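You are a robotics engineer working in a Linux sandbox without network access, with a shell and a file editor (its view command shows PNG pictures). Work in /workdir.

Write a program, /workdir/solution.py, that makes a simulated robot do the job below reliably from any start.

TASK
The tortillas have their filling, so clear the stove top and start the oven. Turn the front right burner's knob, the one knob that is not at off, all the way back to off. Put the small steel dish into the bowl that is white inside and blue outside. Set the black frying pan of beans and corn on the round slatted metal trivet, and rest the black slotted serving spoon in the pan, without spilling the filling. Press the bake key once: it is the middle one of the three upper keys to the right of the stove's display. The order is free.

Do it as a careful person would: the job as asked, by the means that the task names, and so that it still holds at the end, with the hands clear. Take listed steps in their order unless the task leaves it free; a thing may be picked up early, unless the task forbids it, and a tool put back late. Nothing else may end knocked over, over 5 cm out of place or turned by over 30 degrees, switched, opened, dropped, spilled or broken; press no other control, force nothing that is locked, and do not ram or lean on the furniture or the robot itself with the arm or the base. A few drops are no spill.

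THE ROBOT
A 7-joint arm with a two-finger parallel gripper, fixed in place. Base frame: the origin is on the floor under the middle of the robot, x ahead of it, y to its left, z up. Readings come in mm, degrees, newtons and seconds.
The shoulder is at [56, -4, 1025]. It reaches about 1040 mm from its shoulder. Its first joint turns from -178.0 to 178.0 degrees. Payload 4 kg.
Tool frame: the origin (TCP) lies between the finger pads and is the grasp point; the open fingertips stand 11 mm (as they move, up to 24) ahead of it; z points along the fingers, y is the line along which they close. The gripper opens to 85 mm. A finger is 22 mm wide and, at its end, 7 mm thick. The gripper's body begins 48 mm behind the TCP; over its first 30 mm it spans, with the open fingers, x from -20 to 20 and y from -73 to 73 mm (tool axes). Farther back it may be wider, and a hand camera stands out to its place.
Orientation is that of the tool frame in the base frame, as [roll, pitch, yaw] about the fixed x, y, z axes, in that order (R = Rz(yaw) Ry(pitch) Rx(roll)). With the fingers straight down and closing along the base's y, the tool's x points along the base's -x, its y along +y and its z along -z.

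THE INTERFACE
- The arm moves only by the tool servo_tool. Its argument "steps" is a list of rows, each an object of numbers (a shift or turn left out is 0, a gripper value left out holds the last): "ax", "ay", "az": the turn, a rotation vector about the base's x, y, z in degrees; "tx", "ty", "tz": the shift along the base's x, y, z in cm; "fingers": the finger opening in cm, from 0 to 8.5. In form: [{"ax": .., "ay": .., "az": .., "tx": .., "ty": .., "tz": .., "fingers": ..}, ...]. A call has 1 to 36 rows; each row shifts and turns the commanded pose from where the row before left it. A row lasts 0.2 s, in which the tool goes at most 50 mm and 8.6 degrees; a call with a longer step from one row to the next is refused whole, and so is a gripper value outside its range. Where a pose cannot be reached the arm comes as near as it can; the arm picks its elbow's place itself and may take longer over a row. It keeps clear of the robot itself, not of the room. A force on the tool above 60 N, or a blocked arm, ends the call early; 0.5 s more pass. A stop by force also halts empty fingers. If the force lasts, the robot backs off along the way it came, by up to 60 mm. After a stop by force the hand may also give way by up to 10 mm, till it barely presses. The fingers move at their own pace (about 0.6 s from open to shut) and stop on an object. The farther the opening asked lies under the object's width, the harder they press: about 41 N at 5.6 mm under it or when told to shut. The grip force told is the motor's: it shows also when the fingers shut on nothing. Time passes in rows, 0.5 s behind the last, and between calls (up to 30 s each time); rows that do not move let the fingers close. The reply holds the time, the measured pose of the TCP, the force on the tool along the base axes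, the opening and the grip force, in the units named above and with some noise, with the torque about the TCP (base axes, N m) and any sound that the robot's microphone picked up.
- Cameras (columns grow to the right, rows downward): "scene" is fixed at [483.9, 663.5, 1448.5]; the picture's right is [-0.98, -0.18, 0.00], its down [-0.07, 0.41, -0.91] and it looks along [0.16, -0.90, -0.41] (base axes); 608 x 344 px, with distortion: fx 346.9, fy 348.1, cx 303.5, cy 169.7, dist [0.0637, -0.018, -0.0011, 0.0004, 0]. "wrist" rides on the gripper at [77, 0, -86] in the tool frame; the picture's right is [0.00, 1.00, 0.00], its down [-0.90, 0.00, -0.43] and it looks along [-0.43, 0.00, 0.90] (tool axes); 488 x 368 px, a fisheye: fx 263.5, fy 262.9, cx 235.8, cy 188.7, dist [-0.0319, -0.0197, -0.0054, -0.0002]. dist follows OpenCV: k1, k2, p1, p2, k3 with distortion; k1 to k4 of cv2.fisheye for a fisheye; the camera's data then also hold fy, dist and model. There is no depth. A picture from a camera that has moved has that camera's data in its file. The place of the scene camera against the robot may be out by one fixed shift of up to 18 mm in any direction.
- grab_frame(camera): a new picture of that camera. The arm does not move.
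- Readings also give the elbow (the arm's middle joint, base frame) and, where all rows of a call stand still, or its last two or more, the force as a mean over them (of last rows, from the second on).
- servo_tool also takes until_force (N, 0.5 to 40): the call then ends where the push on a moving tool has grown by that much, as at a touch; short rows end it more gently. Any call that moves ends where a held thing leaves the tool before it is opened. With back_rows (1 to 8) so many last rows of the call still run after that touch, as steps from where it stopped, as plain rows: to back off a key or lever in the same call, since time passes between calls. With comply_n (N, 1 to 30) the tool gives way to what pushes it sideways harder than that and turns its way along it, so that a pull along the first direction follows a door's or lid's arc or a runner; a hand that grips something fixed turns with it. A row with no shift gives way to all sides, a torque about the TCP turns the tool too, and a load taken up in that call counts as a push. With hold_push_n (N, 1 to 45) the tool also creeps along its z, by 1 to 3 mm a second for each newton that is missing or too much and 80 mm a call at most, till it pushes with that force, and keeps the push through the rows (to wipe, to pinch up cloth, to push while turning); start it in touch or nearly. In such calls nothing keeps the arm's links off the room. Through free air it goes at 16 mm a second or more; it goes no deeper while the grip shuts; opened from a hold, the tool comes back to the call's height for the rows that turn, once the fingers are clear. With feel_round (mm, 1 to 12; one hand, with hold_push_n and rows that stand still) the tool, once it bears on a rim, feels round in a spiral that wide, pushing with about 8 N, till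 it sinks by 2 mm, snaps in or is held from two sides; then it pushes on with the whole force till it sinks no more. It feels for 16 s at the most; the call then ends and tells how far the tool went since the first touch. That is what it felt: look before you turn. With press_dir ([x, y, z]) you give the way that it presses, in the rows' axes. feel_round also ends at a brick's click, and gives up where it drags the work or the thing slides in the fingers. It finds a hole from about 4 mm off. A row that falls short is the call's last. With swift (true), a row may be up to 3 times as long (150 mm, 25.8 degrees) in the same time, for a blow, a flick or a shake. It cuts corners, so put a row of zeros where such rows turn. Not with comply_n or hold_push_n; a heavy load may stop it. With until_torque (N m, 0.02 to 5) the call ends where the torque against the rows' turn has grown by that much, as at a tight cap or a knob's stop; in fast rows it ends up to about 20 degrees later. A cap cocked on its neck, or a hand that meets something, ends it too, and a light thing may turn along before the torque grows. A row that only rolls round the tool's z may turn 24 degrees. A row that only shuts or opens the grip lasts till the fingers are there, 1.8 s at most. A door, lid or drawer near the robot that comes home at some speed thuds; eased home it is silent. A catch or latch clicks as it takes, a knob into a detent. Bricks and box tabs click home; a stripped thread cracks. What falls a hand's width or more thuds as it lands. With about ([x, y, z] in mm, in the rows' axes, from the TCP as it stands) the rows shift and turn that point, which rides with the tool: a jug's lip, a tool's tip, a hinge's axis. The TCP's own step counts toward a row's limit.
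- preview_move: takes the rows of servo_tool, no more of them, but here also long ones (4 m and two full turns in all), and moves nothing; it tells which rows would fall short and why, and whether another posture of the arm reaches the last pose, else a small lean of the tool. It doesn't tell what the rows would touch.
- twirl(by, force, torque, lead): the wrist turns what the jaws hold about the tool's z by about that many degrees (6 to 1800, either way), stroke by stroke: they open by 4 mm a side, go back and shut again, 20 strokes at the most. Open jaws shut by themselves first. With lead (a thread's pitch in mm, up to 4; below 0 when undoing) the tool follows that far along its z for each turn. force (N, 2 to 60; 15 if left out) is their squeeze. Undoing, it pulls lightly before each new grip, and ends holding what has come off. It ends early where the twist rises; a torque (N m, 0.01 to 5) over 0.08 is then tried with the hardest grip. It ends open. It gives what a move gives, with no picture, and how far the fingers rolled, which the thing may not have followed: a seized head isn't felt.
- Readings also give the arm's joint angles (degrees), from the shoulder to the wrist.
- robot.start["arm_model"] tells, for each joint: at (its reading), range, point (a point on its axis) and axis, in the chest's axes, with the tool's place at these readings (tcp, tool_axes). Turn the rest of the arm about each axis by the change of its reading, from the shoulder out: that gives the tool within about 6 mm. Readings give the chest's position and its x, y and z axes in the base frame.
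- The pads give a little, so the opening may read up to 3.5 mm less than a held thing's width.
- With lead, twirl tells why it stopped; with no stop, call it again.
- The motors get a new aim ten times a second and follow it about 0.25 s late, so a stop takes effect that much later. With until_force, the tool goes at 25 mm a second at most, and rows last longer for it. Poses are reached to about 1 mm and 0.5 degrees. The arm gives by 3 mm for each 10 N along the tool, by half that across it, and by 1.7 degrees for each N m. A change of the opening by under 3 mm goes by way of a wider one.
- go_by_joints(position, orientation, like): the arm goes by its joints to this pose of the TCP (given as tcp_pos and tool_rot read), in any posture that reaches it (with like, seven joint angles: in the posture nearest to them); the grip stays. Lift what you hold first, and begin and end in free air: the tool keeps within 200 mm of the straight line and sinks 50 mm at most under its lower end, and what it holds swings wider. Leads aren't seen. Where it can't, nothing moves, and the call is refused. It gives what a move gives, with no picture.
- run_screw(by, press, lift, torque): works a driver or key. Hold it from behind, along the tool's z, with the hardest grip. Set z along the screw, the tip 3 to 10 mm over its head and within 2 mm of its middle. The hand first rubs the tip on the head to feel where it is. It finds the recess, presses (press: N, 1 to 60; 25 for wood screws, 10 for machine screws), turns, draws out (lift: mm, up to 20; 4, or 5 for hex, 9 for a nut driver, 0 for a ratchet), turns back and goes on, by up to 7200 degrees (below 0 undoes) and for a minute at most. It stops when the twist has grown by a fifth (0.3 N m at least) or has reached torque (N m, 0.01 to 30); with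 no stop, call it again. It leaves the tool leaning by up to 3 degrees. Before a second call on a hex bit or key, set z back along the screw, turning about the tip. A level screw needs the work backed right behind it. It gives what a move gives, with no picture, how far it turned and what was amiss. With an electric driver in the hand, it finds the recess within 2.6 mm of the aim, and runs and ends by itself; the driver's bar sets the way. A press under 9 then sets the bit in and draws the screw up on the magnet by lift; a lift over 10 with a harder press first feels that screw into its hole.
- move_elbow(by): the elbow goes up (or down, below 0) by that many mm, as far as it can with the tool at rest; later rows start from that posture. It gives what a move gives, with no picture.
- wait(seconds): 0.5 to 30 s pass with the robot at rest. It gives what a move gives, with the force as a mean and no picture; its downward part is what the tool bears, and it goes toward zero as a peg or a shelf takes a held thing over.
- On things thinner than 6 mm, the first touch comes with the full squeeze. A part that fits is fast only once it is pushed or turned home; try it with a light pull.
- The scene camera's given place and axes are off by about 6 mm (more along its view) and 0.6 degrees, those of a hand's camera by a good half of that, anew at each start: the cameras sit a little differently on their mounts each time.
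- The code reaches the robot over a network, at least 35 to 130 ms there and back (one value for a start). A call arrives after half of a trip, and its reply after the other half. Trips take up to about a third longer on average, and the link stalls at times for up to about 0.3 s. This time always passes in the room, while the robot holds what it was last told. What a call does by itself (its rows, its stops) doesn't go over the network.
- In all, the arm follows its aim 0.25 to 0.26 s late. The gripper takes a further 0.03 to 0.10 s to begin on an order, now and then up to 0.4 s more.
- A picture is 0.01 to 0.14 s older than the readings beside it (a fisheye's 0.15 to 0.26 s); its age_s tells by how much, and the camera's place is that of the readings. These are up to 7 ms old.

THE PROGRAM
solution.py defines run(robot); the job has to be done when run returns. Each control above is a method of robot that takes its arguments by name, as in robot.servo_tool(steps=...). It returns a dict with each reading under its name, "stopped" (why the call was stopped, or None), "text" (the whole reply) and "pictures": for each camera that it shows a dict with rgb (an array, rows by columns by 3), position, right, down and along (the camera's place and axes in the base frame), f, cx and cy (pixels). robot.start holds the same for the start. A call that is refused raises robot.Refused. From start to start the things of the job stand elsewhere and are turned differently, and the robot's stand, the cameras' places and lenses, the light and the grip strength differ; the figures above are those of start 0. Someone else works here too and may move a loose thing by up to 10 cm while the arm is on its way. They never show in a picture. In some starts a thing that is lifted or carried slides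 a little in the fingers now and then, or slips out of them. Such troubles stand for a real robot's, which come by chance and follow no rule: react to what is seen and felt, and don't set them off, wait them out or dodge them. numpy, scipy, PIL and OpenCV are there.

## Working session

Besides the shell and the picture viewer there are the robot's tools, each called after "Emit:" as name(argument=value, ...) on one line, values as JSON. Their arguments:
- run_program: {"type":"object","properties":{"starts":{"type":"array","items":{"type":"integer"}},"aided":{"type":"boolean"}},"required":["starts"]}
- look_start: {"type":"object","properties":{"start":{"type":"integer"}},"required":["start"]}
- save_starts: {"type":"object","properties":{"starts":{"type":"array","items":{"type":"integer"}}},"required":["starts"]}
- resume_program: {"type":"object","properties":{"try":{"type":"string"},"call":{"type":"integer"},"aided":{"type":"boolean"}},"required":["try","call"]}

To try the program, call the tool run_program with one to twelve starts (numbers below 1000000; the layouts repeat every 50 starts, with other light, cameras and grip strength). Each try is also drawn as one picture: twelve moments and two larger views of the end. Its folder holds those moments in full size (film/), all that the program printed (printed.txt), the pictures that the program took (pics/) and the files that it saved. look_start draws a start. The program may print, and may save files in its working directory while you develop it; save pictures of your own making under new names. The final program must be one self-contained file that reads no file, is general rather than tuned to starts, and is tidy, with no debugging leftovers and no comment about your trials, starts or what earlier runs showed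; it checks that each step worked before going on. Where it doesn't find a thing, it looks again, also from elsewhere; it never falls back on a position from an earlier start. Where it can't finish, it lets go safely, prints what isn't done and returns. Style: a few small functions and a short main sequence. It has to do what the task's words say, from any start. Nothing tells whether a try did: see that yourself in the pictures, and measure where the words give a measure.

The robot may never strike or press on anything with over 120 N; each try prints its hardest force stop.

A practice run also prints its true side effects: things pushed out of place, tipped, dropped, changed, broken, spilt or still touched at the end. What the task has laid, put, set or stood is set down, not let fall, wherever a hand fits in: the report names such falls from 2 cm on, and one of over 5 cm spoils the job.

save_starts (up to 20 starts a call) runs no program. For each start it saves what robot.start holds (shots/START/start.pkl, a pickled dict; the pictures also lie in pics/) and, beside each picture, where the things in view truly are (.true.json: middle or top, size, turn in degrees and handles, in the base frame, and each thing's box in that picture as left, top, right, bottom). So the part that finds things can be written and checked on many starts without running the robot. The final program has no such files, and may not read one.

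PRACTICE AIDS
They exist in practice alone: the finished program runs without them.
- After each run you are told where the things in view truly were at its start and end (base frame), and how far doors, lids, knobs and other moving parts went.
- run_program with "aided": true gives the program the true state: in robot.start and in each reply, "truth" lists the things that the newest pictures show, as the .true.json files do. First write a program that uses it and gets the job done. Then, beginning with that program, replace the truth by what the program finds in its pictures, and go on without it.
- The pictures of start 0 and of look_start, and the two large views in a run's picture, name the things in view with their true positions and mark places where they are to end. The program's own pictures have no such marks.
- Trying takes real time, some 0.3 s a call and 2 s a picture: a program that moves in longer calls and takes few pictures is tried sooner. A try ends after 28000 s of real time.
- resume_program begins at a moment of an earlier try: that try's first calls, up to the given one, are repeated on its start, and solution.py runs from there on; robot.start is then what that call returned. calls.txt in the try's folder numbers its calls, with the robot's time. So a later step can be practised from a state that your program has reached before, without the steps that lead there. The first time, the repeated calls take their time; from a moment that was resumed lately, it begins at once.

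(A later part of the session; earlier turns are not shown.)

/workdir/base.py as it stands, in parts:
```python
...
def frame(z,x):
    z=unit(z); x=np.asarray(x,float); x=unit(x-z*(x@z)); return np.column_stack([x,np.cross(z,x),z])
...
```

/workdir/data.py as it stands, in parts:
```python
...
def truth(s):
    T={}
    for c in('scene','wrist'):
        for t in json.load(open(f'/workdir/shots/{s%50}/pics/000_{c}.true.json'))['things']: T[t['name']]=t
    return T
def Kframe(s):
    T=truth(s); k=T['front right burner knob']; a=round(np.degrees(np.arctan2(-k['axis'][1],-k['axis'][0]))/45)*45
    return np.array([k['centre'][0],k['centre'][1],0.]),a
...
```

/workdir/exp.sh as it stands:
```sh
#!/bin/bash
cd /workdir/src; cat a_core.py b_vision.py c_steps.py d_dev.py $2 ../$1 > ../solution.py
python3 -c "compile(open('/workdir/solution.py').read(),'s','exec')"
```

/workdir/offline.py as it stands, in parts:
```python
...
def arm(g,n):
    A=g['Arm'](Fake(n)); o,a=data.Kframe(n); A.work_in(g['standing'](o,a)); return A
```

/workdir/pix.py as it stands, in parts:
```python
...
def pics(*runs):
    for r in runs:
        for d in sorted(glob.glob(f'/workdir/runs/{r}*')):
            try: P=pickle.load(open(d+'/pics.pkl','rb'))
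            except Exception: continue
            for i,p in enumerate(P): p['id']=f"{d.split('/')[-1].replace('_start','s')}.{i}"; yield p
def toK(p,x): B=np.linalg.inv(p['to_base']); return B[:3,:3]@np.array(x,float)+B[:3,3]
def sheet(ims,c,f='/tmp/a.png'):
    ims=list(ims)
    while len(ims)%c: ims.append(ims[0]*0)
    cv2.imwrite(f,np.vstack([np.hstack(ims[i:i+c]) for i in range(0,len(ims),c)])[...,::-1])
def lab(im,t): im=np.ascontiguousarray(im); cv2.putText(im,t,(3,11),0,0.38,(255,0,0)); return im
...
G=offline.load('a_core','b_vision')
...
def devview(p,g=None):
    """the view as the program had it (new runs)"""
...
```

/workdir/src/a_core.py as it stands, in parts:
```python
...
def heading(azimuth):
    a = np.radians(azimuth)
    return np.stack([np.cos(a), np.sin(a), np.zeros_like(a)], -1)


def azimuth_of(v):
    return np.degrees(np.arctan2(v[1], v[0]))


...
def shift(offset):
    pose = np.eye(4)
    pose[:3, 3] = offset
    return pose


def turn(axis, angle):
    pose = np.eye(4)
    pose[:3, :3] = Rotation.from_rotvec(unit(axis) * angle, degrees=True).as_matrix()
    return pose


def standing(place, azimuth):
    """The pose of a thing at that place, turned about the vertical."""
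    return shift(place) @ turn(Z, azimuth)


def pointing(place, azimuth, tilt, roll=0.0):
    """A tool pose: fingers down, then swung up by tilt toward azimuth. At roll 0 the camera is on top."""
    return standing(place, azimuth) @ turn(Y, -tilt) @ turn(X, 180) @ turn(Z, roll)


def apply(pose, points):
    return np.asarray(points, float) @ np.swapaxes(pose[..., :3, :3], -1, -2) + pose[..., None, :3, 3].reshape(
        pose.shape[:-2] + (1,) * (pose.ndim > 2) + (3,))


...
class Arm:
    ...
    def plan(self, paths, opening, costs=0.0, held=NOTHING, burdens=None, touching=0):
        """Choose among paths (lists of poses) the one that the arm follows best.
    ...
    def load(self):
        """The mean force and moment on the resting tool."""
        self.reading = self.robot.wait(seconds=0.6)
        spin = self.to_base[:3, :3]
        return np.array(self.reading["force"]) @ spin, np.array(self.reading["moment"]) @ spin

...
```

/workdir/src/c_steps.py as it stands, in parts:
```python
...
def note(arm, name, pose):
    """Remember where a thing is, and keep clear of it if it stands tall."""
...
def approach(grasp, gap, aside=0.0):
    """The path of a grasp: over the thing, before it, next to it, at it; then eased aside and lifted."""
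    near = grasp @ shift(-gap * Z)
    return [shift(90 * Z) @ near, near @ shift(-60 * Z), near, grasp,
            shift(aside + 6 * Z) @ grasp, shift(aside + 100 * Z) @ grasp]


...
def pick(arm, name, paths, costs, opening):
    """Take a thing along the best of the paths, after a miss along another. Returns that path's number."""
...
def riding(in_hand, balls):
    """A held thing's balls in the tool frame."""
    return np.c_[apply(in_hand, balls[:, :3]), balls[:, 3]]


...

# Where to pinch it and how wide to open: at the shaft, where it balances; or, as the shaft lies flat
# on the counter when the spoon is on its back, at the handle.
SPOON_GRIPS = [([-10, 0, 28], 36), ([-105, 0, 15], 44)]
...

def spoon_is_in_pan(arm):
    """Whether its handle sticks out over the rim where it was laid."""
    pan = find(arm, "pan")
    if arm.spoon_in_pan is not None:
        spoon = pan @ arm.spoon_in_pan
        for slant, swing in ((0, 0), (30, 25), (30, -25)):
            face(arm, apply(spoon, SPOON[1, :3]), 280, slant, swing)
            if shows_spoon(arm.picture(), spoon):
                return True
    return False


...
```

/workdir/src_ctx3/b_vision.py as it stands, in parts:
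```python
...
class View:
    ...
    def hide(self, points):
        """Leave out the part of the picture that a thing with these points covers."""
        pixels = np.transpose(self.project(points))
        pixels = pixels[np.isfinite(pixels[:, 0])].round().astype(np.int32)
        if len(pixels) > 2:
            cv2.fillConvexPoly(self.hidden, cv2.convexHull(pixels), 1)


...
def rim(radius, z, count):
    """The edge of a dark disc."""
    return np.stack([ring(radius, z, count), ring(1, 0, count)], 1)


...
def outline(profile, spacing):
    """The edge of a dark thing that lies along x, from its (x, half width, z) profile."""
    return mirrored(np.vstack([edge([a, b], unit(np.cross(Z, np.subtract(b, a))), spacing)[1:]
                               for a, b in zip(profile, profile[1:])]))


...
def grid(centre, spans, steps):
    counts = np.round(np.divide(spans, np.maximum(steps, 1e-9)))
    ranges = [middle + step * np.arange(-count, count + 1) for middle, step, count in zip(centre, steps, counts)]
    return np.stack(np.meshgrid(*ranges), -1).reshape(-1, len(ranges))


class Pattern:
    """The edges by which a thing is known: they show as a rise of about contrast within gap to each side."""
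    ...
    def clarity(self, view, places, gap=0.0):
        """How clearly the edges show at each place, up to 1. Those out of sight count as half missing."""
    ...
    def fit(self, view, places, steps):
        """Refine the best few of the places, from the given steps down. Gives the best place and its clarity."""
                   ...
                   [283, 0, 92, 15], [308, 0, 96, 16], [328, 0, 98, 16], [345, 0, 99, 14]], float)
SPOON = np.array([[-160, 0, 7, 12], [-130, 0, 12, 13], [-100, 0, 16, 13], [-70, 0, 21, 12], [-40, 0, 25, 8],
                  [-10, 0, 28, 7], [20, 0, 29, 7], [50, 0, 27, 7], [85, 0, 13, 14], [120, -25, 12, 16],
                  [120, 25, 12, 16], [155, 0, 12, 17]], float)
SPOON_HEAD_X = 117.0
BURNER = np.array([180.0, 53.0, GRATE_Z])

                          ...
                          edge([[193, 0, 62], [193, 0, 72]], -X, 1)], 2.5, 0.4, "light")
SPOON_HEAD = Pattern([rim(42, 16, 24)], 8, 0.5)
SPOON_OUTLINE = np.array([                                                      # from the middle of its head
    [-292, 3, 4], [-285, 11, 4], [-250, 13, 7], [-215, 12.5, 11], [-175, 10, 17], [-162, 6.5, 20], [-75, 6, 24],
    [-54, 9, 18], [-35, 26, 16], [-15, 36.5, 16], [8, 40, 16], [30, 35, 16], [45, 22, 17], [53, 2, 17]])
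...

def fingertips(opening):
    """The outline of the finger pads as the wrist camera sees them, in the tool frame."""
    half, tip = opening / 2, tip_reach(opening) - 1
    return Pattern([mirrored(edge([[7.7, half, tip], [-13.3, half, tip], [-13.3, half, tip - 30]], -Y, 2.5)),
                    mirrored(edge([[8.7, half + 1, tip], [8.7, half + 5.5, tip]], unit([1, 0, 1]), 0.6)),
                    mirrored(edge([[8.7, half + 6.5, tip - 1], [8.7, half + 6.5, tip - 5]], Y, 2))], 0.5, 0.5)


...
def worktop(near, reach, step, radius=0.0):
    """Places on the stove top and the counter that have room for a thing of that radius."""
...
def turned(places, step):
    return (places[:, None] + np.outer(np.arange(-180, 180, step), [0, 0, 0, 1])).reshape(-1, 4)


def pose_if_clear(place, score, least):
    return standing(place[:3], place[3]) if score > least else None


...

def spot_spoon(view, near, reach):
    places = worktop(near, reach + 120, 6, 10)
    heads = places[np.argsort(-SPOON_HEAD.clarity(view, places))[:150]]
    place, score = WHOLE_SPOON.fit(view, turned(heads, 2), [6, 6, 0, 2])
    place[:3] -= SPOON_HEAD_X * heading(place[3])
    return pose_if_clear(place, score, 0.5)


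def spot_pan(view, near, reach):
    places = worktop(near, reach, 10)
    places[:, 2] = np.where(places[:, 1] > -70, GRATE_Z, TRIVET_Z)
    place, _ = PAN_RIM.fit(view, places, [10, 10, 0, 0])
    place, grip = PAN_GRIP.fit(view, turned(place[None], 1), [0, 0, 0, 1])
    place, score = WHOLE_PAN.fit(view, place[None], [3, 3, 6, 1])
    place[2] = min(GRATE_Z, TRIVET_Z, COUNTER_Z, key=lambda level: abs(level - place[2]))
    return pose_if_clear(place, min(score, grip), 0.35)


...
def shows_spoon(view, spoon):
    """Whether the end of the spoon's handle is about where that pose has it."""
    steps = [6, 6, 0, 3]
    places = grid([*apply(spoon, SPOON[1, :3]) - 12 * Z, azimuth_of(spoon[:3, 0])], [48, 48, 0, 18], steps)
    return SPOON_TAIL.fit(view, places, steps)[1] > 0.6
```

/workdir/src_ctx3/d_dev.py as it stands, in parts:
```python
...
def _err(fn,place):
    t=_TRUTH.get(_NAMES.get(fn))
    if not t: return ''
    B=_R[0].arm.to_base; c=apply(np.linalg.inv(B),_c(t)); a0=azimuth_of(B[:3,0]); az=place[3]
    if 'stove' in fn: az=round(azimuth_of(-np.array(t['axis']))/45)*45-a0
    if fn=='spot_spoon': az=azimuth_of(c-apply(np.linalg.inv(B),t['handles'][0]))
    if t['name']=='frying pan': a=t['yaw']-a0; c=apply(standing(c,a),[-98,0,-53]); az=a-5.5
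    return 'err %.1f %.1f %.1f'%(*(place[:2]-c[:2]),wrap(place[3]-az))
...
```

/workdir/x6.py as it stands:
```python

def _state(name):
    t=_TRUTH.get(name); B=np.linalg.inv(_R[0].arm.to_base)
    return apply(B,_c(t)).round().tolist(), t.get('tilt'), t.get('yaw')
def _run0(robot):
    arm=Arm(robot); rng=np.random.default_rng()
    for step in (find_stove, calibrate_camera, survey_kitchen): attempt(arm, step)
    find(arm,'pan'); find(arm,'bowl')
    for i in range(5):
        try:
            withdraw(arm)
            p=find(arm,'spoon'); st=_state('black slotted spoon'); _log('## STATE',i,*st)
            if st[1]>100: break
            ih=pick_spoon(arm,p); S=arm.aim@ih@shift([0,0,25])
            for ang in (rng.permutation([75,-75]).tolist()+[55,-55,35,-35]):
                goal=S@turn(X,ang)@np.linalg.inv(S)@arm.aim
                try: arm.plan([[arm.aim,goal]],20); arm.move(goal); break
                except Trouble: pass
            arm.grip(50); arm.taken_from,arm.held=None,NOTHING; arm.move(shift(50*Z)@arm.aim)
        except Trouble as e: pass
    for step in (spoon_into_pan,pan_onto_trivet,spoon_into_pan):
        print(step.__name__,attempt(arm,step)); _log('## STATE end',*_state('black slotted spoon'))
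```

View /tmp/a.png

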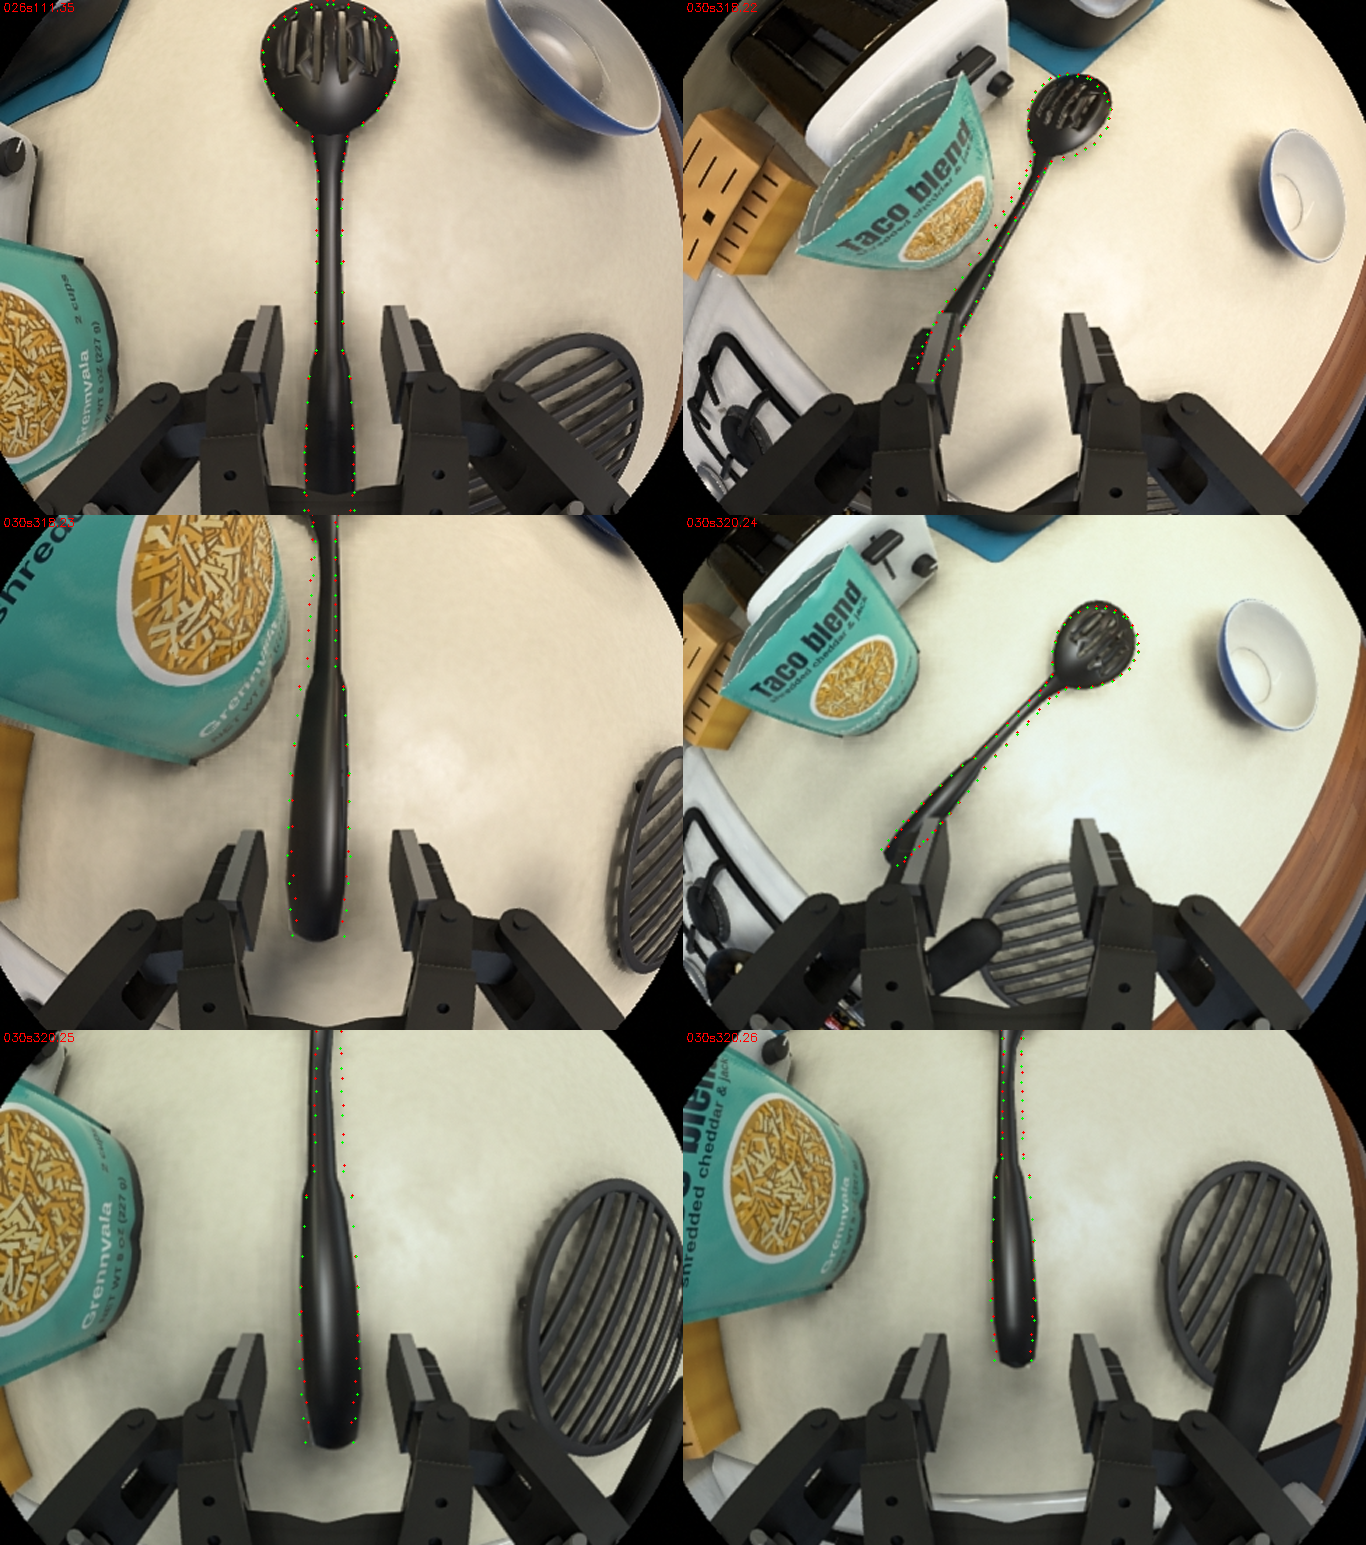

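```bash
cd /workdir; cat > t.py <<'E'
from pix import *
import pickle,time
g=G; globals().update({k:v for k,v in G.items() if not k.startswith('__')})
P=pickle.load(open('/tmp/sp.pkl','rb'))
E0=outline(SPOON_OUTLINE,15)
def rolled(a,zc=15):
    R=shift(zc*Z)@turn(X,a)@shift(-zc*Z); return Pattern([np.stack([apply(R,E0[:,0]),E0[:,1]@R[:3,:3].T],1)],2,.5)
rolls=(0,159,180,201); PT=[rolled(a) for a in rolls]
seen=set()
for p in P:
    near='check_unmoved' in p['where']; key=(p['id'].split('.')[0],p['tilt'],near,round(p['c'][0]/8),round(p['tcp'][2,3]/20))
    if key in seen: continue
    seen.add(key)
    v=devview(p)
    for o,pts in p['things'].items(): v.hide(pts)
    pl=np.array([*(p['c']+117*heading(p['az']))[:2],915,p['az']])
    R=[pt.fit(v,grid(pl,[24,24,0,4],[6,6,0,2]),[6,6,0,2]) for pt in PT]
    b=int(np.argmax([r[1] for r in R])); e=R[b][0][:3]-117*heading(R[b][0][3])-p['c']
    print(p['id'],'near' if near else 'top ',p['tilt'],np.round([100*r[1] for r in R]).astype(int),rolls[b],e[:2].round(),'WRONG' if (b>0)!=(p['tilt']>90) else '')
E
OMP_NUM_THREADS=1 timeout 500 python3 t.py
```

```text
026s111.29 top  0 [88 45 61 78] 0 [ 1. -3.] 
026s111.30 top  0 [90 60 83 79] 0 [-0. -1.] 
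026s111.31 near 0 [73 61 72 54] 0 [1. 2.] 
026s111.33 top  179 [83 65 80 60] 0 [-1. -3.] WRONG
026s111.35 near 179 [78 58 70 60] 0 [-0. -2.] WRONG
026s111.40 top  179 [44 31 78 69] 180 [-3.  1.] 
026s111.51 top  179 [44 43 50 44] 180 [-2. -2.] 
028s111.15 top  0 [89 45 62 78] 0 [ 1. -1.] 
028s111.16 top  0 [89 60 81 78] 0 [-0.  0.] 
028s111.17 near 0 [75 62 73 56] 0 [1. 4.] 
028s111.21 top  157 [75 48 69 87] 201 [-2. -3.] 
028s111.23 near 157 [56 34 56 69] 201 [1. 0.] 
028s111.28 near 157 [50 35 64 69] 201 [-1. -4.] 
028s111.38 top  161 [82 59 79 90] 201 [-2. -3.] 
028s111.39 near 161 [46 32 61 63] 201 [-3. -4.] 
028s111.40 near 161 [46 31 64 69] 201 [-2. -4.] 
030s318.12 top  0 [80 43 69 71] 0 [2. 0.] 
030s318.13 top  0 [82 62 79 72] 0 [0. 2.] 
030s318.14 near 0 [79 67 76 62] 0 [0. 2.] 
030s318.15 top  157 [54 79 67 57] 159 [-3. -1.] 
030s318.19 near 157 [36 31 56 46] 180 [-6.  3.] 
030s318.20 near 157 [36 40 64 51] 180 [-8.  5.] 
030s318.23 near 157 [62 69 65 61] 159 [ 0. -1.] 
030s318.51 near 157 [57 74 60 48] 159 [ 1. -5.] 
030s319.12 top  0 [83 42 59 71] 0 [-2. -1.] 
030s319.13 top  0 [76 58 73 67] 0 [-1. -1.] 
030s319.14 near 0 [71 51 65 65] 0 [1. 3.] 
030s319.15 top  161 [51 72 60 50] 159 [-2. -4.] 
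030s320.12 top  0 [84 41 62 73] 0 [ 1. -1.] 
030s320.13 top  0 [78 59 76 69] 0 [-0.  1.] 
030s320.14 near 0 [74 53 67 65] 0 [0. 1.] 
030s320.15 top  157 [70 53 64 85] 201 [ 0. -3.] 
030s320.18 near 157 [66 47 61 73] 201 [ 2. -1.] 
030s320.21 near 157 [65 62 65 66] 201 [ 2. -4.] 
030s320.22 near 157 [67 60 67 70] 201 [ 1. -1.] 
030s321.12 top  0 [84 45 67 77] 0 [-0. -1.] 
030s321.13 top  0 [84 59 77 75] 0 [-1.  1.] 
030s321.14 near 0 [73 61 72 56] 0 [1. 4.] 
030s321.15 top  161 [77 51 78 94] 201 [-2. -3.] 
030s321.19 near 161 [43 34 48 79] 201 [-2.  1.] 
030s321.20 near 161 [43 36 50 80] 201 [-1.  1.] 
030s327.12 top  0 [84 44 64 75] 0 [ 2. -2.] 
030s327.13 top  0 [76 62 74 67] 0 [1. 1.] 
030s327.14 near 0 [73 59 71 54] 0 [0. 3.] 
030s327.15 top  161 [84 57 76 91] 201 [ 0. -2.] 
030s327.18 near 161 [63 47 60 71] 201 [-0. -1.] 
030s327.21 near 161 [59 42 64 65] 201 [-1. -4.] 
030s327.22 near 161 [66 41 66 68] 201 [-2. -3.] 
030s328.12 top  0 [86 42 62 74] 0 [0. 1.] 
030s328.13 top  0 [82 57 76 73] 0 [1. 2.] 
030s328.14 near 0 [74 59 72 54] 0 [0. 6.] 
030s328.15 top  179 [83 74 94 77] 180 [-2. -1.] 
030s328.18 near 179 [47 48 73 68] 180 [-1.  1.] 
030s328.19 near 179 [54 43 81 72] 180 [-2.  2.] 
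030s328.31 top  179 [45 36 86 76] 180 [-5.  0.] 
027s111.24 top  0 [88 42 65 77] 0 [-1. -2.] 
027s111.25 top  0 [90 59 82 80] 0 [ 0. -1.] 
027s111.26 near 0 [75 61 73 55] 0 [0. 2.] 
027s301.13 top  0 [72 29 53 44] 0 [-0. -2.] 
027s301.24 top  0 [89 45 70 78] 0 [-2. -1.] 
027s301.25 top  0 [84 58 74 70] 0 [-1. -2.] 
027s301.26 near 0 [71 52 71 52] 180 [-0. -2.] WRONG
027s302.25 top  0 [86 54 80 79] 0 [ 1. -1.] 
027s302.26 top  0 [89 80 86 70] 0 [0. 1.] 
027s302.27 near 0 [72 51 67 67] 0 [0. 4.] 
027s303.31 top  0 [85 41 65 77] 0 [ 0. -1.] 
027s303.32 top  0 [89 55 81 78] 0 [-1.  0.] 
027s303.33 near 0 [75 53 65 65] 0 [1. 3.] 
027s305.33 top  0 [87 44 64 76] 0 [-2. -1.] 
027s305.34 top  0 [89 61 82 78] 0 [-2.  1.] 
027s305.35 near 0 [78 51 72 63] 0 [-0.  4.] 
027s306.13 top  0 [58 31 51 46] 0 [-1. -2.] 
027s306.24 top  0 [43 14 33 40] 0 [-0. -1.] 
027s306.27 top  0 [78 39 55 65] 0 [ 0. -4.] 
027s306.29 near 0 [70 54 71 54] 180 [ 0. -3.] WRONG
027s307.24 top  0 [84 42 66 76] 0 [ 2. -1.] 
027s307.25 top  0 [89 56 82 78] 0 [2. 2.] 
027s307.26 near 0 [76 63 76 57] 0 [1. 3.] 
027s308.24 top  0 [85 48 76 78] 0 [-1. -0.] 
027s308.25 top  0 [89 79 85 74] 0 [-1.  1.] 
027s308.26 near 0 [73 50 63 68] 0 [1. 3.] 
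```

```bash
cd /workdir; python3 - <<'E'
p='/workdir/src/b_vision.py'; s=open(p).read()
a=s.index('SPOON = np.array('); b=s.index('BURNER = ')
s=s[:a]+'''SPOON = np.array([[-155, 0, -7, 12], [-130, 0, -3, 13], [-105, 0, 0, 13], [-70, 0, 6, 12], [-40, 0, 10, 8],
                  [-10, 0, 13, 7], [20, 0, 14, 7], [50, 0, 12, 7], [85, 0, -2, 14], [120, -25, -3, 16],
                  [120, 25, -3, 16], [155, 0, -3, 17]], float)
SPOON_HEAD_X, SPOON_AXIS_Z = 117.0, 15.0
'''+s[b:]
a=s.index('SPOON_HEAD = Pattern'); b=s.index('def fingertips')
s=s[:a]+'''SPOON_HEAD = Pattern([rim(42, 1, 24)], 8, 0.5)
SPOON_OUTLINE = np.array([                                                      # from the middle of its head
    [-292, 3, -11], [-285, 11, -11], [-250, 13, -8], [-215, 12.5, -4], [-175, 10, 2], [-162, 6.5, 5], [-75, 6, 9],
    [-54, 9, 3], [-35, 26, 1], [-15, 36.5, 1], [8, 40, 1], [30, 35, 1], [45, 22, 2], [53, 2, 2]])
WHOLE_SPOONS = {roll: Pattern([apply(turn(X, roll), outline(SPOON_OUTLINE, 15))], 2, 0.5)
                for roll in (0, 180, 159, -159)}                                # face up, or on its back
SPOON_TAIL = Pattern([outline(SPOON_OUTLINE[:4] + 250 * X, 6)], 3, 0.3)


'''+s[b:]
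a=s.index('def spot_spoon'); b=s.index('def spot_pan')
s=s[:a]+'''def spot_spoon(view, near, reach):
    places, steps = worktop(near, reach + 120, 6, 10) + [0, 0, SPOON_AXIS_Z, 0], [6, 6, 0, 2]
    heads = places[np.argsort(-SPOON_HEAD.clarity(view, places))[:150]]
    rough = grid(WHOLE_SPOONS[0].fit(view, turned(heads, 2), steps)[0], [30, 30, 0, 4], steps)
    fits = {roll: pattern.fit(view, rough, steps) for roll, pattern in WHOLE_SPOONS.items()}
    roll = max(fits, key=lambda roll: fits[roll][1] + 0.03 * (roll == 0))
    pose = pose_if_clear(*fits[roll], 0.5)
    return None if pose is None else pose @ shift(-SPOON_HEAD_X * X) @ turn(X, roll)


'''+s[b:]
s=s.replace("places = grid([*apply(spoon, SPOON[1, :3]) - 12 * Z, azimuth_of(spoon[:3, 0])]","places = grid([*apply(spoon, SPOON[1, 0] * X), azimuth_of(spoon[:3, 0])]")
open(p,'w').write(s)

p='/workdir/src/c_steps.py'; s=open(p).read()
a=s.index('# Where to pinch it and how wide'); b=s.index('def spoon_is_in_pan')
s=s[:a]+'''SPOON_GRIPS = SPOON[[0, 1, 2, 4, 5, 6], :3]         # places that stay clear of the pan's rim
SPOON_BALANCE_X = -10.0
SPOON_AT_REST = shift([35, 0, 22]) @ turn(Y, 4) @ shift([-SPOON_HEAD_X, 0, SPOON_AXIS_Z])     # head on the filling


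def pick_spoon(arm, spoon):
    """Pinch the spoon as near its balance as there is room, and lift it. Returns its pose in the tool frame."""
    level = standing(spoon[:3, 3], azimuth_of(spoon[:3, 0]))
    if arm.misses["spoon"] % 2:                     # it may lie the other way up than it seems
        spoon = spoon @ turn(X, 180)
    grasps, costs = [], []
    for along, across, roll in itertools.product(range(-60, 61, 10), range(-40, 41, 8), (0, 180)):
        facing = standing([0, 0, 0], azimuth_of(spoon[:3, 0])) @ turn(X, across) @ pointing([0, 0, 0], 0, along, roll)
        for grip, back in itertools.product(SPOON_GRIPS, (14, 20)):
            grasps.append(shift(apply(spoon, grip)) @ facing @ shift(-back * Z))
            costs.append(0.3 * abs(along) + 1.5 * abs(across) + 10 * back + 0.6 * abs(grip[0] - SPOON_BALANCE_X))
    number = pick(arm, "spoon", [approach(grasp, 50) for grasp in grasps], np.array(costs), 40)
    arm.held = riding(np.linalg.inv(grasps[number]) @ spoon, SPOON)
    return np.linalg.inv(grasps[number]) @ level


'''+s[b:]
open(p,'w').write(s)
p='/workdir/src/d_dev.py'; s=open(p).read()
s=s.replace("    if fn=='spot_spoon': az=azimuth_of(c-apply(np.linalg.inv(B),t['handles'][0]))","    if fn=='spot_spoon': az=azimuth_of(c-apply(np.linalg.inv(B),t['handles'][0])); c=c+117*heading(az)")
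open(p,'w').write(s)
E
cat > t2.py <<'E'
import offline,data,numpy as np,time,sys
G=offline.load('a_core','b_vision','c_steps'); globals().update({k:v for k,v in G.items() if not k.startswith('__')})
np.set_printoptions(suppress=True,precision=0)
def things(s):
    K=np.linalg.inv(standing(*data.Kframe(s))); T={}
    import glob,json,re
    for n,t in data.truth(s).items():
        T[n]=apply(K,t.get('centre',t.get('top')))
        if 'spoon' in n: T['az']=azimuth_of(T[n]-apply(K,t['handles'][0]))
    return T
class Done(Exception): pass
def fakepick(arm,name,paths,costs,opening):
    n,q=arm.plan(paths,opening,costs); arm.n=n; return n
G['pick']=fakepick
def test(s,place,az,roll,T):
    A=offline.arm(G,s); note(A,'pan',standing(BURNER,-95.5))
    if 'leftover bowl' in T: note(A,'bowl',standing([*T['leftover bowl'][:2],915],0))
    sp=standing([*place[:2],930],az)@turn(X,roll); t=time.time()
    try: ih=G['pick_spoon'](A,sp)
    except Trouble: return 'NO PICK %.0fs'%(time.time()-t)
    n=A.n; o=list(itertools.product(range(-60,61,10),range(-40,41,8),(0,180),SPOON_GRIPS[:,0],(14,20)))[n]; t=time.time()-t
    pan=A.seen['pan']; sides=np.arange(-30,76,15); rests=[pan@turn(Z,x)@SPOON_AT_REST@np.linalg.inv(ih) for x in sides]
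    try: k,_=A.plan([[shift(130*Z)@r,r] for r in rests],25,.5*np.abs(sides-45))
    except Trouble: return f'{tuple(map(int,o))} NO PUT'
    return f'{tuple(map(int,o))} side {sides[k]} {t:.0f}s'
if __name__=='__main__':
  if sys.argv[1]=='nom':
    seen=set()
    for s in range(40):
        T=things(s)
        if 'az' not in T: continue
        key=(tuple(np.round(data.Kframe(s)[0])),round(T['black slotted spoon'][0]/20),round(T['black slotted spoon'][1]/20))
        if key in seen: continue
        seen.add(key); print(s,T['black slotted spoon'][:2],round(T['az']),test(s,T['black slotted spoon'],T['az'],0,T),'| flipped',test(s,T['black slotted spoon'],T['az'],180,T),flush=True)
  else:
    for s,p,az,r in((19,(326,-407),-66,159),(21,(314,-402),-90,201),(28,(263,-391),-120,180),(18,(321,-404),-77,159),(19,(326,-407),-66,0),(21,(314,-402),-90,0),(2,(314,-402),-90,0),(2,(314,-402),-90,180)):
        print(s,p,az,r,test(s,p,az,r,things(s)),flush=True)
E
(OMP_NUM_THREADS=1 timeout 560 python3 t2.py nom > /tmp/nom.txt 2>&1 &) ; OMP_NUM_THREADS=1 timeout 500 python3 t2.py x; sleep 100; cat /tmp/nom.txt
```

```text
19 (326, -407) -66 159 (30, 0, 180, -105, 14) side 45 5s
21 (314, -402) -90 201 (40, 0, 180, -130, 14) side 45 5s
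28 (263, -391) -120 180 (10, 24, 180, -155, 14) side 45 4s
18 (321, -404) -77 159 (30, 0, 0, -130, 14) side 45 5s
19 (326, -407) -66 0 (30, 0, 180, -105, 14) side 45 4s
21 (314, -402) -90 0 (40, 0, 180, -130, 14) side 45 5s
2 (314, -402) -90 0 (40, 0, 180, -130, 14) side 45 5s
2 (314, -402) -90 180 (40, 0, 180, -130, 14) side 45 5s
0 [ 259. -410.] -90 (40, 0, 180, -10, 14) side 45 4s | flipped (30, 0, 0, -105, 14) side 45 4s
1 [ 227. -548.] -89 (50, 0, 0, -10, 14) side 45 4s | flipped (30, 0, 180, -105, 14) side 45 4s
2 [ 259. -410.] -90 (10, 8, 180, -10, 14) side 45 4s | flipped (30, 0, 180, -105, 14) side 45 5s
3 [ 259. -410.] -90 (40, 0, 180, -10, 14) side 45 4s | flipped (30, 0, 180, -105, 14) side 45 4s
5 [ 259. -410.] -90 (40, 0, 180, -10, 14) side 45 4s | flipped (30, 0, 0, -105, 14) side 45 5s
6 [ 248. -495.] -88 (60, 0, 0, -10, 14) side 45 4s | flipped (40, 0, 0, -105, 14) side 45 3s
7 [ 260. -410.] -90 (20, 8, 0, -10, 14) side 45 4s | flipped (30, 0, 0, -105, 14) side 45 4s
10 [ 259. -410.] -90 (40, 0, 180, -10, 14) side 45 4s | flipped (30, 0, 180, -105, 14) side 45 5s
11 [ 259. -410.] -90 (40, 0, 180, -10, 14) side 45 4s | flipped (40, 0, 0, -105, 14) side 45 5s
13 [ 148. -494.] -145 (0, 24, 0, -10, 14) side 45 4s | flipped (-10, 24, 0, -130, 14) side 45 5s
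15 [ 261. -530.] 92 (-50, 0, 0, -10, 14) side -15 6s | flipped (-60, -8, 180, -105, 20) side 15 10s
16 [ 259. -410.] -90 (20, 8, 180, -10, 14) side 45 4s | flipped (30, 0, 180, -105, 14) side 45 4s
17 [ 211. -523.] -87 (40, 0, 180, -10, 14) side 45 3s | flipped (30, 0, 0, -105, 14) side 45 4s
18 [ 259. -410.] -90 (30, 0, 0, -10, 14) side 45 4s | flipped (30, 0, 0, -105, 14) side 45 4s
23 [ 260. -409.] -90 (0, 8, 180, -10, 14) side 45 4s | flipped (0, 0, 180, -105, 14) side 45 4s
```

```bash
cd /workdir; sed -i 's/itertools.product(range(-60, 61, 10), range(-40, 41, 8), (0, 180))/itertools.product(range(-50, 51, 10), range(-40, 41, 8), (0, 180))/' src/c_steps.py; sed -i 's/range(-60,61,10)/range(-50,51,10)/' t2.py; cp t2.py spoonplan.py; tail -n +16 /tmp/nom.txt; sed -i 's/S=arm.aim@ih@shift(\[0,0,25\])/S=arm.aim@ih@shift([0,0,10])/; s/for step in (spoon_into_pan,pan_onto_trivet,spoon_into_pan)/for step in (spoon_into_pan,pan_onto_trivet)/' x6.py; ./exp.sh x6.py
```

```text
25 [ 229. -609.] -106 (40, 16, 0, -10, 14) side 45 4s | flipped (20, 16, 0, -130, 14) side 45 4s
```

Emit:
run_program(starts=[319,321,328,329,330,333], aided=true)

```text
start 319: the program ran to its end; ended at 294 s after 141 calls; force stops 0; side effects: none; picture: runs/031_start319/film.png
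truly, at the start (base frame, mm): front right burner knob middle [321.0, -155.0, 838.0], turned to 90.0 degrees (shut 0.0, open 180.0); small steel dish middle [831.0, 105.0, 924.0], turned -109.0 degrees; leftover bowl top [418.0, -821.0, 923.0], turned 51.0 degrees; frying pan middle [501.0, -200.0, 999.0], turned -90.0 degrees; trivet middle [372.0, -515.0, 924.0], turned -78.0 degrees; black slotted spoon middle [580.0, -565.0, 930.0], turned -90.0 degrees; bake key middle [910.0, 35.0, 1144.0], slid to -0.0 (shut 0.0, open 2.0); back right burner knob middle [321.0, -76.0, 838.0], turned to 0.0 degrees (shut 0.0, open 180.0); right grate middle [614.0, -97.0, 927.0], turned -90.0 degrees
truly, at the end (base frame, mm): front right burner knob middle [321.0, -155.0, 838.0], turned to 90.0 degrees (shut 0.0, open 180.0); small steel dish middle [831.0, 105.0, 924.0], turned -109.0 degrees; leftover bowl top [418.0, -821.0, 923.0], turned 51.0 degrees; frying pan middle [338.0, -594.0, 986.0], turned -114.0 degrees; black slotted spoon middle [354.0, -429.0, 983.0], turned -75.0 degrees; bake key middle [910.0, 35.0, 1144.0], slid to -0.0 (shut 0.0, open 2.0); open bag of shredded cheese middle [686.0, -512.0, 1010.0], turned -92.0 degrees
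truly, parts that move: front right burner knob turns from 0 (shut) to 180 (open) degrees: 90 at the start, 90 to 90 on the way, 90 at the end; bake key slides from 0 (shut) to 2 (open) mm: -0 at the start, -0 to -0 on the way, -0 at the end; back right burner knob turns from 0 (shut) to 180 (open) degrees: 0 at the start, 0 to 0 on the way, 0 at the end; top drawer slides from 0 (shut) to 475 (open) mm: 0 at the start, 0 to 0 on the way, 0 at the end; browning dial turns from 0 (shut) to 240 (open) degrees: 100 at the start, 100 to 100 on the way, 100 at the end; toaster lever slides from 0 (shut) to 58 (open) mm: -0 at the start, -0 to -0 on the way, -0 at the end; blender power key slides from 0 (shut) to 2 (open) mm: -0 at the start, -0 to -0 on the way, -0 at the end; blender pulse key slides from 0 (shut) to 2 (open) mm: -0 at the start, -0 to -0 on the way, -0 at the end
spoon_into_pan True
pan_onto_trivet True

start 321: the program ran to its end; ended at 309 s after 150 calls; force stops 0; side effects: none; picture: runs/031_start321/film.png
truly, at the start (base frame, mm): front right burner knob middle [337.0, 188.0, 838.0], turned to 90.0 degrees (shut 0.0, open 180.0); small steel dish middle [490.0, 698.0, 924.0], turned -93.0 degrees; leftover bowl top [948.0, -365.0, 923.0], turned -24.0 degrees; frying pan middle [496.0, 284.0, 999.0], turned -45.0 degrees; trivet middle [631.0, -74.0, 924.0], turned 78.0 degrees; black slotted spoon middle [810.0, 81.0, 930.0], turned -45.0 degrees; bake key middle [619.0, 739.0, 1144.0], slid to -0.0 (shut 0.0, open 2.0); back right burner knob middle [281.0, 244.0, 838.0], turned to 0.0 degrees (shut 0.0, open 180.0)
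truly, at the end (base frame, mm): front right burner knob middle [337.0, 188.0, 838.0], turned to 90.0 degrees (shut 0.0, open 180.0); small steel dish middle [490.0, 698.0, 924.0], turned -93.0 degrees; leftover bowl top [948.0, -365.0, 923.0], turned -24.0 degrees; frying pan middle [669.0, -152.0, 986.0], turned -64.0 degrees; black slotted spoon middle [560.0, 8.0, 978.0], turned -10.0 degrees; bake key middle [619.0, 739.0, 1144.0], slid to -0.0 (shut 0.0, open 2.0); open bag of shredded cheese middle [847.0, 194.0, 1010.0], turned -47.0 degrees
truly, parts that move: front right burner knob turns from 0 (shut) to 180 (open) degrees: 90 at the start, 90 to 90 on the way, 90 at the end; bake key slides from 0 (shut) to 2 (open) mm: -0 at the start, -0 to -0 on the way, -0 at the end; back right burner knob turns from 0 (shut) to 180 (open) degrees: 0 at the start, 0 to 0 on the way, 0 at the end; top drawer slides from 0 (shut) to 475 (open) mm: 0 at the start, 0 to 0 on the way, 0 at the end; browning dial turns from 0 (shut) to 240 (open) degrees: 100 at the start, 100 to 100 on the way, 100 at the end; toaster lever slides from 0 (shut) to 58 (open) mm: -0 at the start, -0 to -0 on the way, -0 at the end; blender power key slides from 0 (shut) to 2 (open) mm: -0 at the start, -0 to -0 on the way, -0 at the end; blender pulse key slides from 0 (shut) to 2 (open) mm: -0 at the start, -0 to -0 on the way, -0 at the end
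spoon_into_pan True
pan_onto_trivet True

start 328: the program ran to its end; ended at 299 s after 146 calls; force stops 0; side effects: none; picture: runs/031_start328/film.png
truly, at the start (base frame, mm): front right burner knob middle [371.0, -105.0, 838.0], turned to 90.0 degrees (shut 0.0, open 180.0); small steel dish middle [755.0, 163.0, 924.0], turned 179.0 degrees; leftover bowl top [398.0, -855.0, 923.0], turned -106.0 degrees; frying pan middle [551.0, -150.0, 999.0], turned -90.0 degrees; trivet middle [376.0, -451.0, 924.0], turned 111.0 degrees; black slotted spoon middle [630.0, -515.0, 930.0], turned -90.0 degrees; bake key middle [960.0, 85.0, 1144.0], slid to -0.0 (shut 0.0, open 2.0); back right burner knob middle [371.0, -26.0, 838.0], turned to 0.0 degrees (shut 0.0, open 180.0)
truly, at the end (base frame, mm): front right burner knob middle [371.0, -105.0, 838.0], turned to 90.0 degrees (shut 0.0, open 180.0); small steel dish middle [755.0, 163.0, 924.0], turned 179.0 degrees; leftover bowl top [398.0, -855.0, 923.0], turned -106.0 degrees; frying pan middle [355.0, -538.0, 986.0], turned -104.0 degrees; black slotted spoon middle [342.0, -374.0, 983.0], turned -66.0 degrees; bake key middle [960.0, 85.0, 1144.0], slid to -0.0 (shut 0.0, open 2.0)
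truly, parts that move: front right burner knob turns from 0 (shut) to 180 (open) degrees: 90 at the start, 90 to 90 on the way, 90 at the end; bake key slides from 0 (shut) to 2 (open) mm: -0 at the start, -0 to -0 on the way, -0 at the end; back right burner knob turns from 0 (shut) to 180 (open) degrees: 0 at the start, 0 to 0 on the way, 0 at the end; top drawer slides from 0 (shut) to 475 (open) mm: 0 at the start, 0 to 0 on the way, 0 at the end; browning dial turns from 0 (shut) to 240 (open) degrees: 100 at the start, 100 to 100 on the way, 100 at the end; blender power key slides from 0 (shut) to 2 (open) mm: -0 at the start, -0 to -0 on the way, -0 at the end; toaster lever slides from 0 (shut) to 58 (open) mm: -0 at the start, -0 to -0 on the way, -0 at the end; blender pulse key slides from 0 (shut) to 2 (open) mm: -0 at the start, -0 to -0 on the way, -0 at the end
spoon_into_pan True
pan_onto_trivet True

start 329: the program ran to its end; ended at 288 s after 140 calls; force stops 0; side effects: none; picture: runs/031_start329/film.png
truly, at the start (base frame, mm): front right burner knob middle [371.0, -105.0, 838.0], turned to 90.0 degrees (shut 0.0, open 180.0); small steel dish middle [761.0, 148.0, 924.0], turned 26.0 degrees; leftover bowl top [417.0, -828.0, 923.0], turned 20.0 degrees; frying pan middle [551.0, -150.0, 999.0], turned -90.0 degrees; trivet middle [368.0, -597.0, 924.0], turned -89.0 degrees; black slotted spoon middle [630.0, -515.0, 930.0], turned -90.0 degrees
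truly, at the end (base frame, mm): front right burner knob middle [371.0, -105.0, 838.0], turned to 90.0 degrees (shut 0.0, open 180.0); small steel dish middle [761.0, 148.0, 924.0], turned 26.0 degrees; leftover bowl top [417.0, -828.0, 923.0], turned 20.0 degrees; frying pan middle [324.0, -676.0, 986.0], turned -119.0 degrees; black slotted spoon middle [357.0, -510.0, 983.0], turned -80.0 degrees; cereal bowl middle [417.0, -828.0, 949.0], turned 20.0 degrees; open bag of shredded cheese middle [736.0, -462.0, 1010.0], turned -92.0 degrees
truly, parts that move: front right burner knob turns from 0 (shut) to 180 (open) degrees: 90 at the start, 90 to 90 on the way, 90 at the end; back right burner knob turns from 0 (shut) to 180 (open) degrees: 0 at the start, 0 to 0 on the way, 0 at the end; browning dial turns from 0 (shut) to 240 (open) degrees: 100 at the start, 100 to 100 on the way, 100 at the end; toaster lever slides from 0 (shut) to 58 (open) mm: -0 at the start, -0 to -0 on the way, -0 at the end; blender power key slides from 0 (shut) to 2 (open) mm: -0 at the start, -0 to -0 on the way, -0 at the end; blender pulse key slides from 0 (shut) to 2 (open) mm: -0 at the start, -0 to -0 on the way, -0 at the end; bake key slides from 0 (shut) to 2 (open) mm: -0 at the start, -0 to -0 on the way, -0 at the end; back left burner knob turns from 0 (shut) to 180 (open) degrees: 0 at the start, 0 to 0 on the way, 0 at the end
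spoon_into_pan True
pan_onto_trivet True

start 330: the program ran to its end; ended at 410 s after 192 calls; force stops 0; side effects: none; picture: runs/031_start330/film.png
truly, at the start (base frame, mm): front right burner knob middle [321.0, 145.0, 838.0], turned to 90.0 degrees (shut 0.0, open 180.0); small steel dish middle [699.0, 400.0, 924.0], turned -11.0 degrees; frying pan middle [501.0, 100.0, 999.0], turned -90.0 degrees; trivet middle [341.0, -145.0, 924.0], turned -38.0 degrees; black slotted spoon middle [580.0, -265.0, 930.0], turned -90.0 degrees; bake key middle [910.0, 335.0, 1144.0], slid to -0.0 (shut 0.0, open 2.0); right grate middle [614.0, 203.0, 927.0], turned -90.0 degrees; back right burner cap middle [732.0, 203.0, 930.0], turned -90.0 degrees; open bag of shredded cheese middle [686.0, -212.0, 1010.0], turned -92.0 degrees; back right burner knob middle [321.0, 224.0, 838.0], turned to 0.0 degrees (shut 0.0, open 180.0); slotted wooden block middle [885.0, -85.0, 1008.0], turned -90.0 degrees
truly, at the end (base frame, mm): front right burner knob middle [321.0, 145.0, 838.0], turned to 90.0 degrees (shut 0.0, open 180.0); small steel dish middle [699.0, 400.0, 924.0], turned -11.0 degrees; frying pan middle [360.0, -231.0, 986.0], turned -80.0 degrees; black slotted spoon middle [283.0, -87.0, 981.0], turned -41.0 degrees; bake key middle [910.0, 335.0, 1144.0], slid to -0.0 (shut 0.0, open 2.0)
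truly, parts that move: front right burner knob turns from 0 (shut) to 180 (open) degrees: 90 at the start, 90 to 90 on the way, 90 at the end; bake key slides from 0 (shut) to 2 (open) mm: -0 at the start, -0 to -0 on the way, -0 at the end; back right burner knob turns from 0 (shut) to 180 (open) degrees: 0 at the start, 0 to 0 on the way, 0 at the end; top drawer slides from 0 (shut) to 475 (open) mm: 0 at the start, 0 to 0 on the way, 0 at the end; browning dial turns from 0 (shut) to 240 (open) degrees: 100 at the start, 100 to 100 on the way, 100 at the end; toaster lever slides from 0 (shut) to 58 (open) mm: -0 at the start, -0 to -0 on the way, -0 at the end; narrow cupboard drawer slides from 0 (shut) to 475 (open) mm: 0 at the start, 0 to 0 on the way, 0 at the end; blender power key slides from 0 (shut) to 2 (open) mm: -0 at the start, -0 to -0 on the way, -0 at the end
spoon_into_pan: the fingers missed the spoon
spoon_into_pan True
pan_onto_trivet True

start 333: the program ran to its end; ended at 308 s after 148 calls; force stops 0; side effects: none; picture: runs/031_start333/film.png
truly, at the start (base frame, mm): front right burner knob middle [321.0, -155.0, 838.0], turned to 90.0 degrees (shut 0.0, open 180.0); small steel dish middle [771.0, 107.0, 924.0], turned -80.0 degrees; leftover bowl top [380.0, -673.0, 923.0], turned -114.0 degrees; frying pan middle [501.0, -200.0, 999.0], turned -90.0 degrees; trivet middle [301.0, -386.0, 924.0], turned 30.0 degrees; black slotted spoon middle [580.0, -565.0, 930.0], turned -90.0 degrees; bake key middle [910.0, 35.0, 1144.0], slid to -0.0 (shut 0.0, open 2.0)
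truly, at the end (base frame, mm): front right burner knob middle [321.0, -155.0, 838.0], turned to 90.0 degrees (shut 0.0, open 180.0); small steel dish middle [771.0, 107.0, 924.0], turned -80.0 degrees; leftover bowl top [380.0, -673.0, 923.0], turned -114.0 degrees; frying pan middle [280.0, -474.0, 986.0], turned -104.0 degrees; black slotted spoon middle [269.0, -305.0, 983.0], turned -65.0 degrees; bake key middle [910.0, 35.0, 1144.0], slid to -0.0 (shut 0.0, open 2.0); front right burner cap middle [495.0, -97.0, 930.0], turned -90.0 degrees
truly, parts that move: front right burner knob turns from 0 (shut) to 180 (open) degrees: 90 at the start, 90 to 90 on the way, 90 at the end; bake key slides from 0 (shut) to 2 (open) mm: -0 at the start, -0 to -0 on the way, -0 at the end; back right burner knob turns from 0 (shut) to 180 (open) degrees: 0 at the start, 0 to 0 on the way, 0 at the end; top drawer slides from 0 (shut) to 475 (open) mm: 0 at the start, 0 to 0 on the way, 0 at the end; browning dial turns from 0 (shut) to 240 (open) degrees: 100 at the start, 100 to 100 on the way, 100 at the end; toaster lever slides from 0 (shut) to 58 (open) mm: -0 at the start, -0 to -0 on the way, -0 at the end; blender power key slides from 0 (shut) to 2 (open) mm: -0 at the start, -0 to -0 on the way, -0 at the end; blender pulse key slides from 0 (shut) to 2 (open) mm: -0 at the start, -0 to -0 on the way, -0 at the end
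spoon_into_pan True
pan_onto_trivet True
```

```bash
cd /workdir; for s in 319 321 328 329 330 333; do echo -n "$s: "; grep -E "## (STATE)" runs/031_start$s/log.txt | cut -c10-60 | tr '\n' '|'; echo; done; grep -h "put:.*spoon_into" runs/031*/log.txt | grep stopped | cut -c1-70;  cat > t.py <<'E'
from pix import *
ims=[]
for s in (319,321,330):
    P=list(pics(f'031_start{s}'))
    p=[p for p in P if len(p['held']) and 'spoon_into_pan' in p['where']][-1]; ims.append(lab(p['data']['rgb'].copy(),p['id'])); print(p['known']['black slotted spoon'],toK(p,p['known']['black slotted spoon']['centre']))
    p=[p for p in P if 'pan_is_on' in p['where']][-1]; ims.append(lab(p['data']['rgb'].copy(),p['id']))
sheet(ims[::2]+ims[1::2],3)
E
OMP_NUM_THREADS=1 timeout 100 python3 t.py
```

```text
319: 0 [263.0, -411.0, 930.0] 0 -90.0|1 [267.0, -408.0, 930.0] 179 -108.0|end [132.0, 113.0, 996.0] 170 -51.0|end [37.0, -274.0, 983.0] 170 -75.0|
321: 0 [261.0, -409.0, 930.0] 0 -45.0|1 [311.0, -405.0, 930.0] 161 -58.0|end [155.0, 149.0, 992.0] 6 9.0|end [32.0, -283.0, 978.0] 6 -10.0|
328: 0 [257.0, -412.0, 930.0] 0 -90.0|1 [311.0, -406.0, 930.0] 161 -96.0|end [125.0, 110.0, 996.0] 170 -52.0|end [-31.0, -270.0, 983.0] 170 -66.0|
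329: 0 [264.0, -408.0, 930.0] 0 -90.0|1 [257.0, -404.0, 930.0] 179 -101.0|end [128.0, 118.0, 997.0] 170 -51.0|end [-9.0, -405.0, 983.0] 170 -80.0|
330: 0 [263.0, -407.0, 930.0] 0 -90.0|1 [250.0, -411.0, 930.0] 179 -89.0|end [129.0, 114.0, 996.0] 169 -51.0|end [-35.0, -231.0, 981.0] 169 -41.0|
333: 0 [254.0, -409.0, 930.0] 0 -90.0|1 [328.0, -406.0, 930.0] 179 -69.0|end [125.0, 118.0, 997.0] 169 -51.0|end [-56.0, -148.0, 983.0] 168 -65.0|
80 servo t186 [  29.9  239.3 1034.6] e F [ 0.4 -0.  -0.3] M [0.05, 0.1
88 servo t200 [  27.1  240.4 1038.6] e F [0.2 0.1 0. ] M [0.05, 0.09, 
84 servo t192 [  19.4  240.3 1031.4] e F [ 0.3 -0.1 -0.7] M [0.03, 0.0
77 servo t177 [  41.   223.3 1032.8] e F [ 0.  -0.2 -1.6] M [0.05, 0.0
111 servo t258 [  61.7  197.  1025.6] e F [ 0.2 -0.6 -0.5] M [0.04, 0.
84 servo t198 [  56.7  205.3 1024.7] e F [ 1.   0.1 -1. ] M [0.02, 0.0
{'name': 'black slotted spoon', 'centre': [444.0, -38.0, 1116.0], 'size': [346.0, 82.0, 32.0], 'yaw': -50.0, 'tilt': 174, 'foot_top_z': [1082.0, 1150.0], 'handles': [[377.0, 42.0, 1126.0]]} [ 128.8  116.8 1116. ]
{'name': 'black slotted spoon', 'centre': [345.0, 374.0, 1117.0], 'size': [346.0, 82.0, 32.0], 'yaw': 0.0, 'tilt': 117, 'foot_top_z': [1062.0, 1172.0], 'handles': [[240.0, 374.0, 1124.0]]} [ 139.5  127.5 1117. ]
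{'name': 'black slotted spoon', 'centre': [447.0, 261.0, 1121.0], 'size': [346.0, 82.0, 32.0], 'yaw': -51.0, 'tilt': 177, 'foot_top_z': [1094.0, 1147.0], 'handles': [[380.0, 342.0, 1127.0]]} [ 126.8  118.3 1121. ]
```

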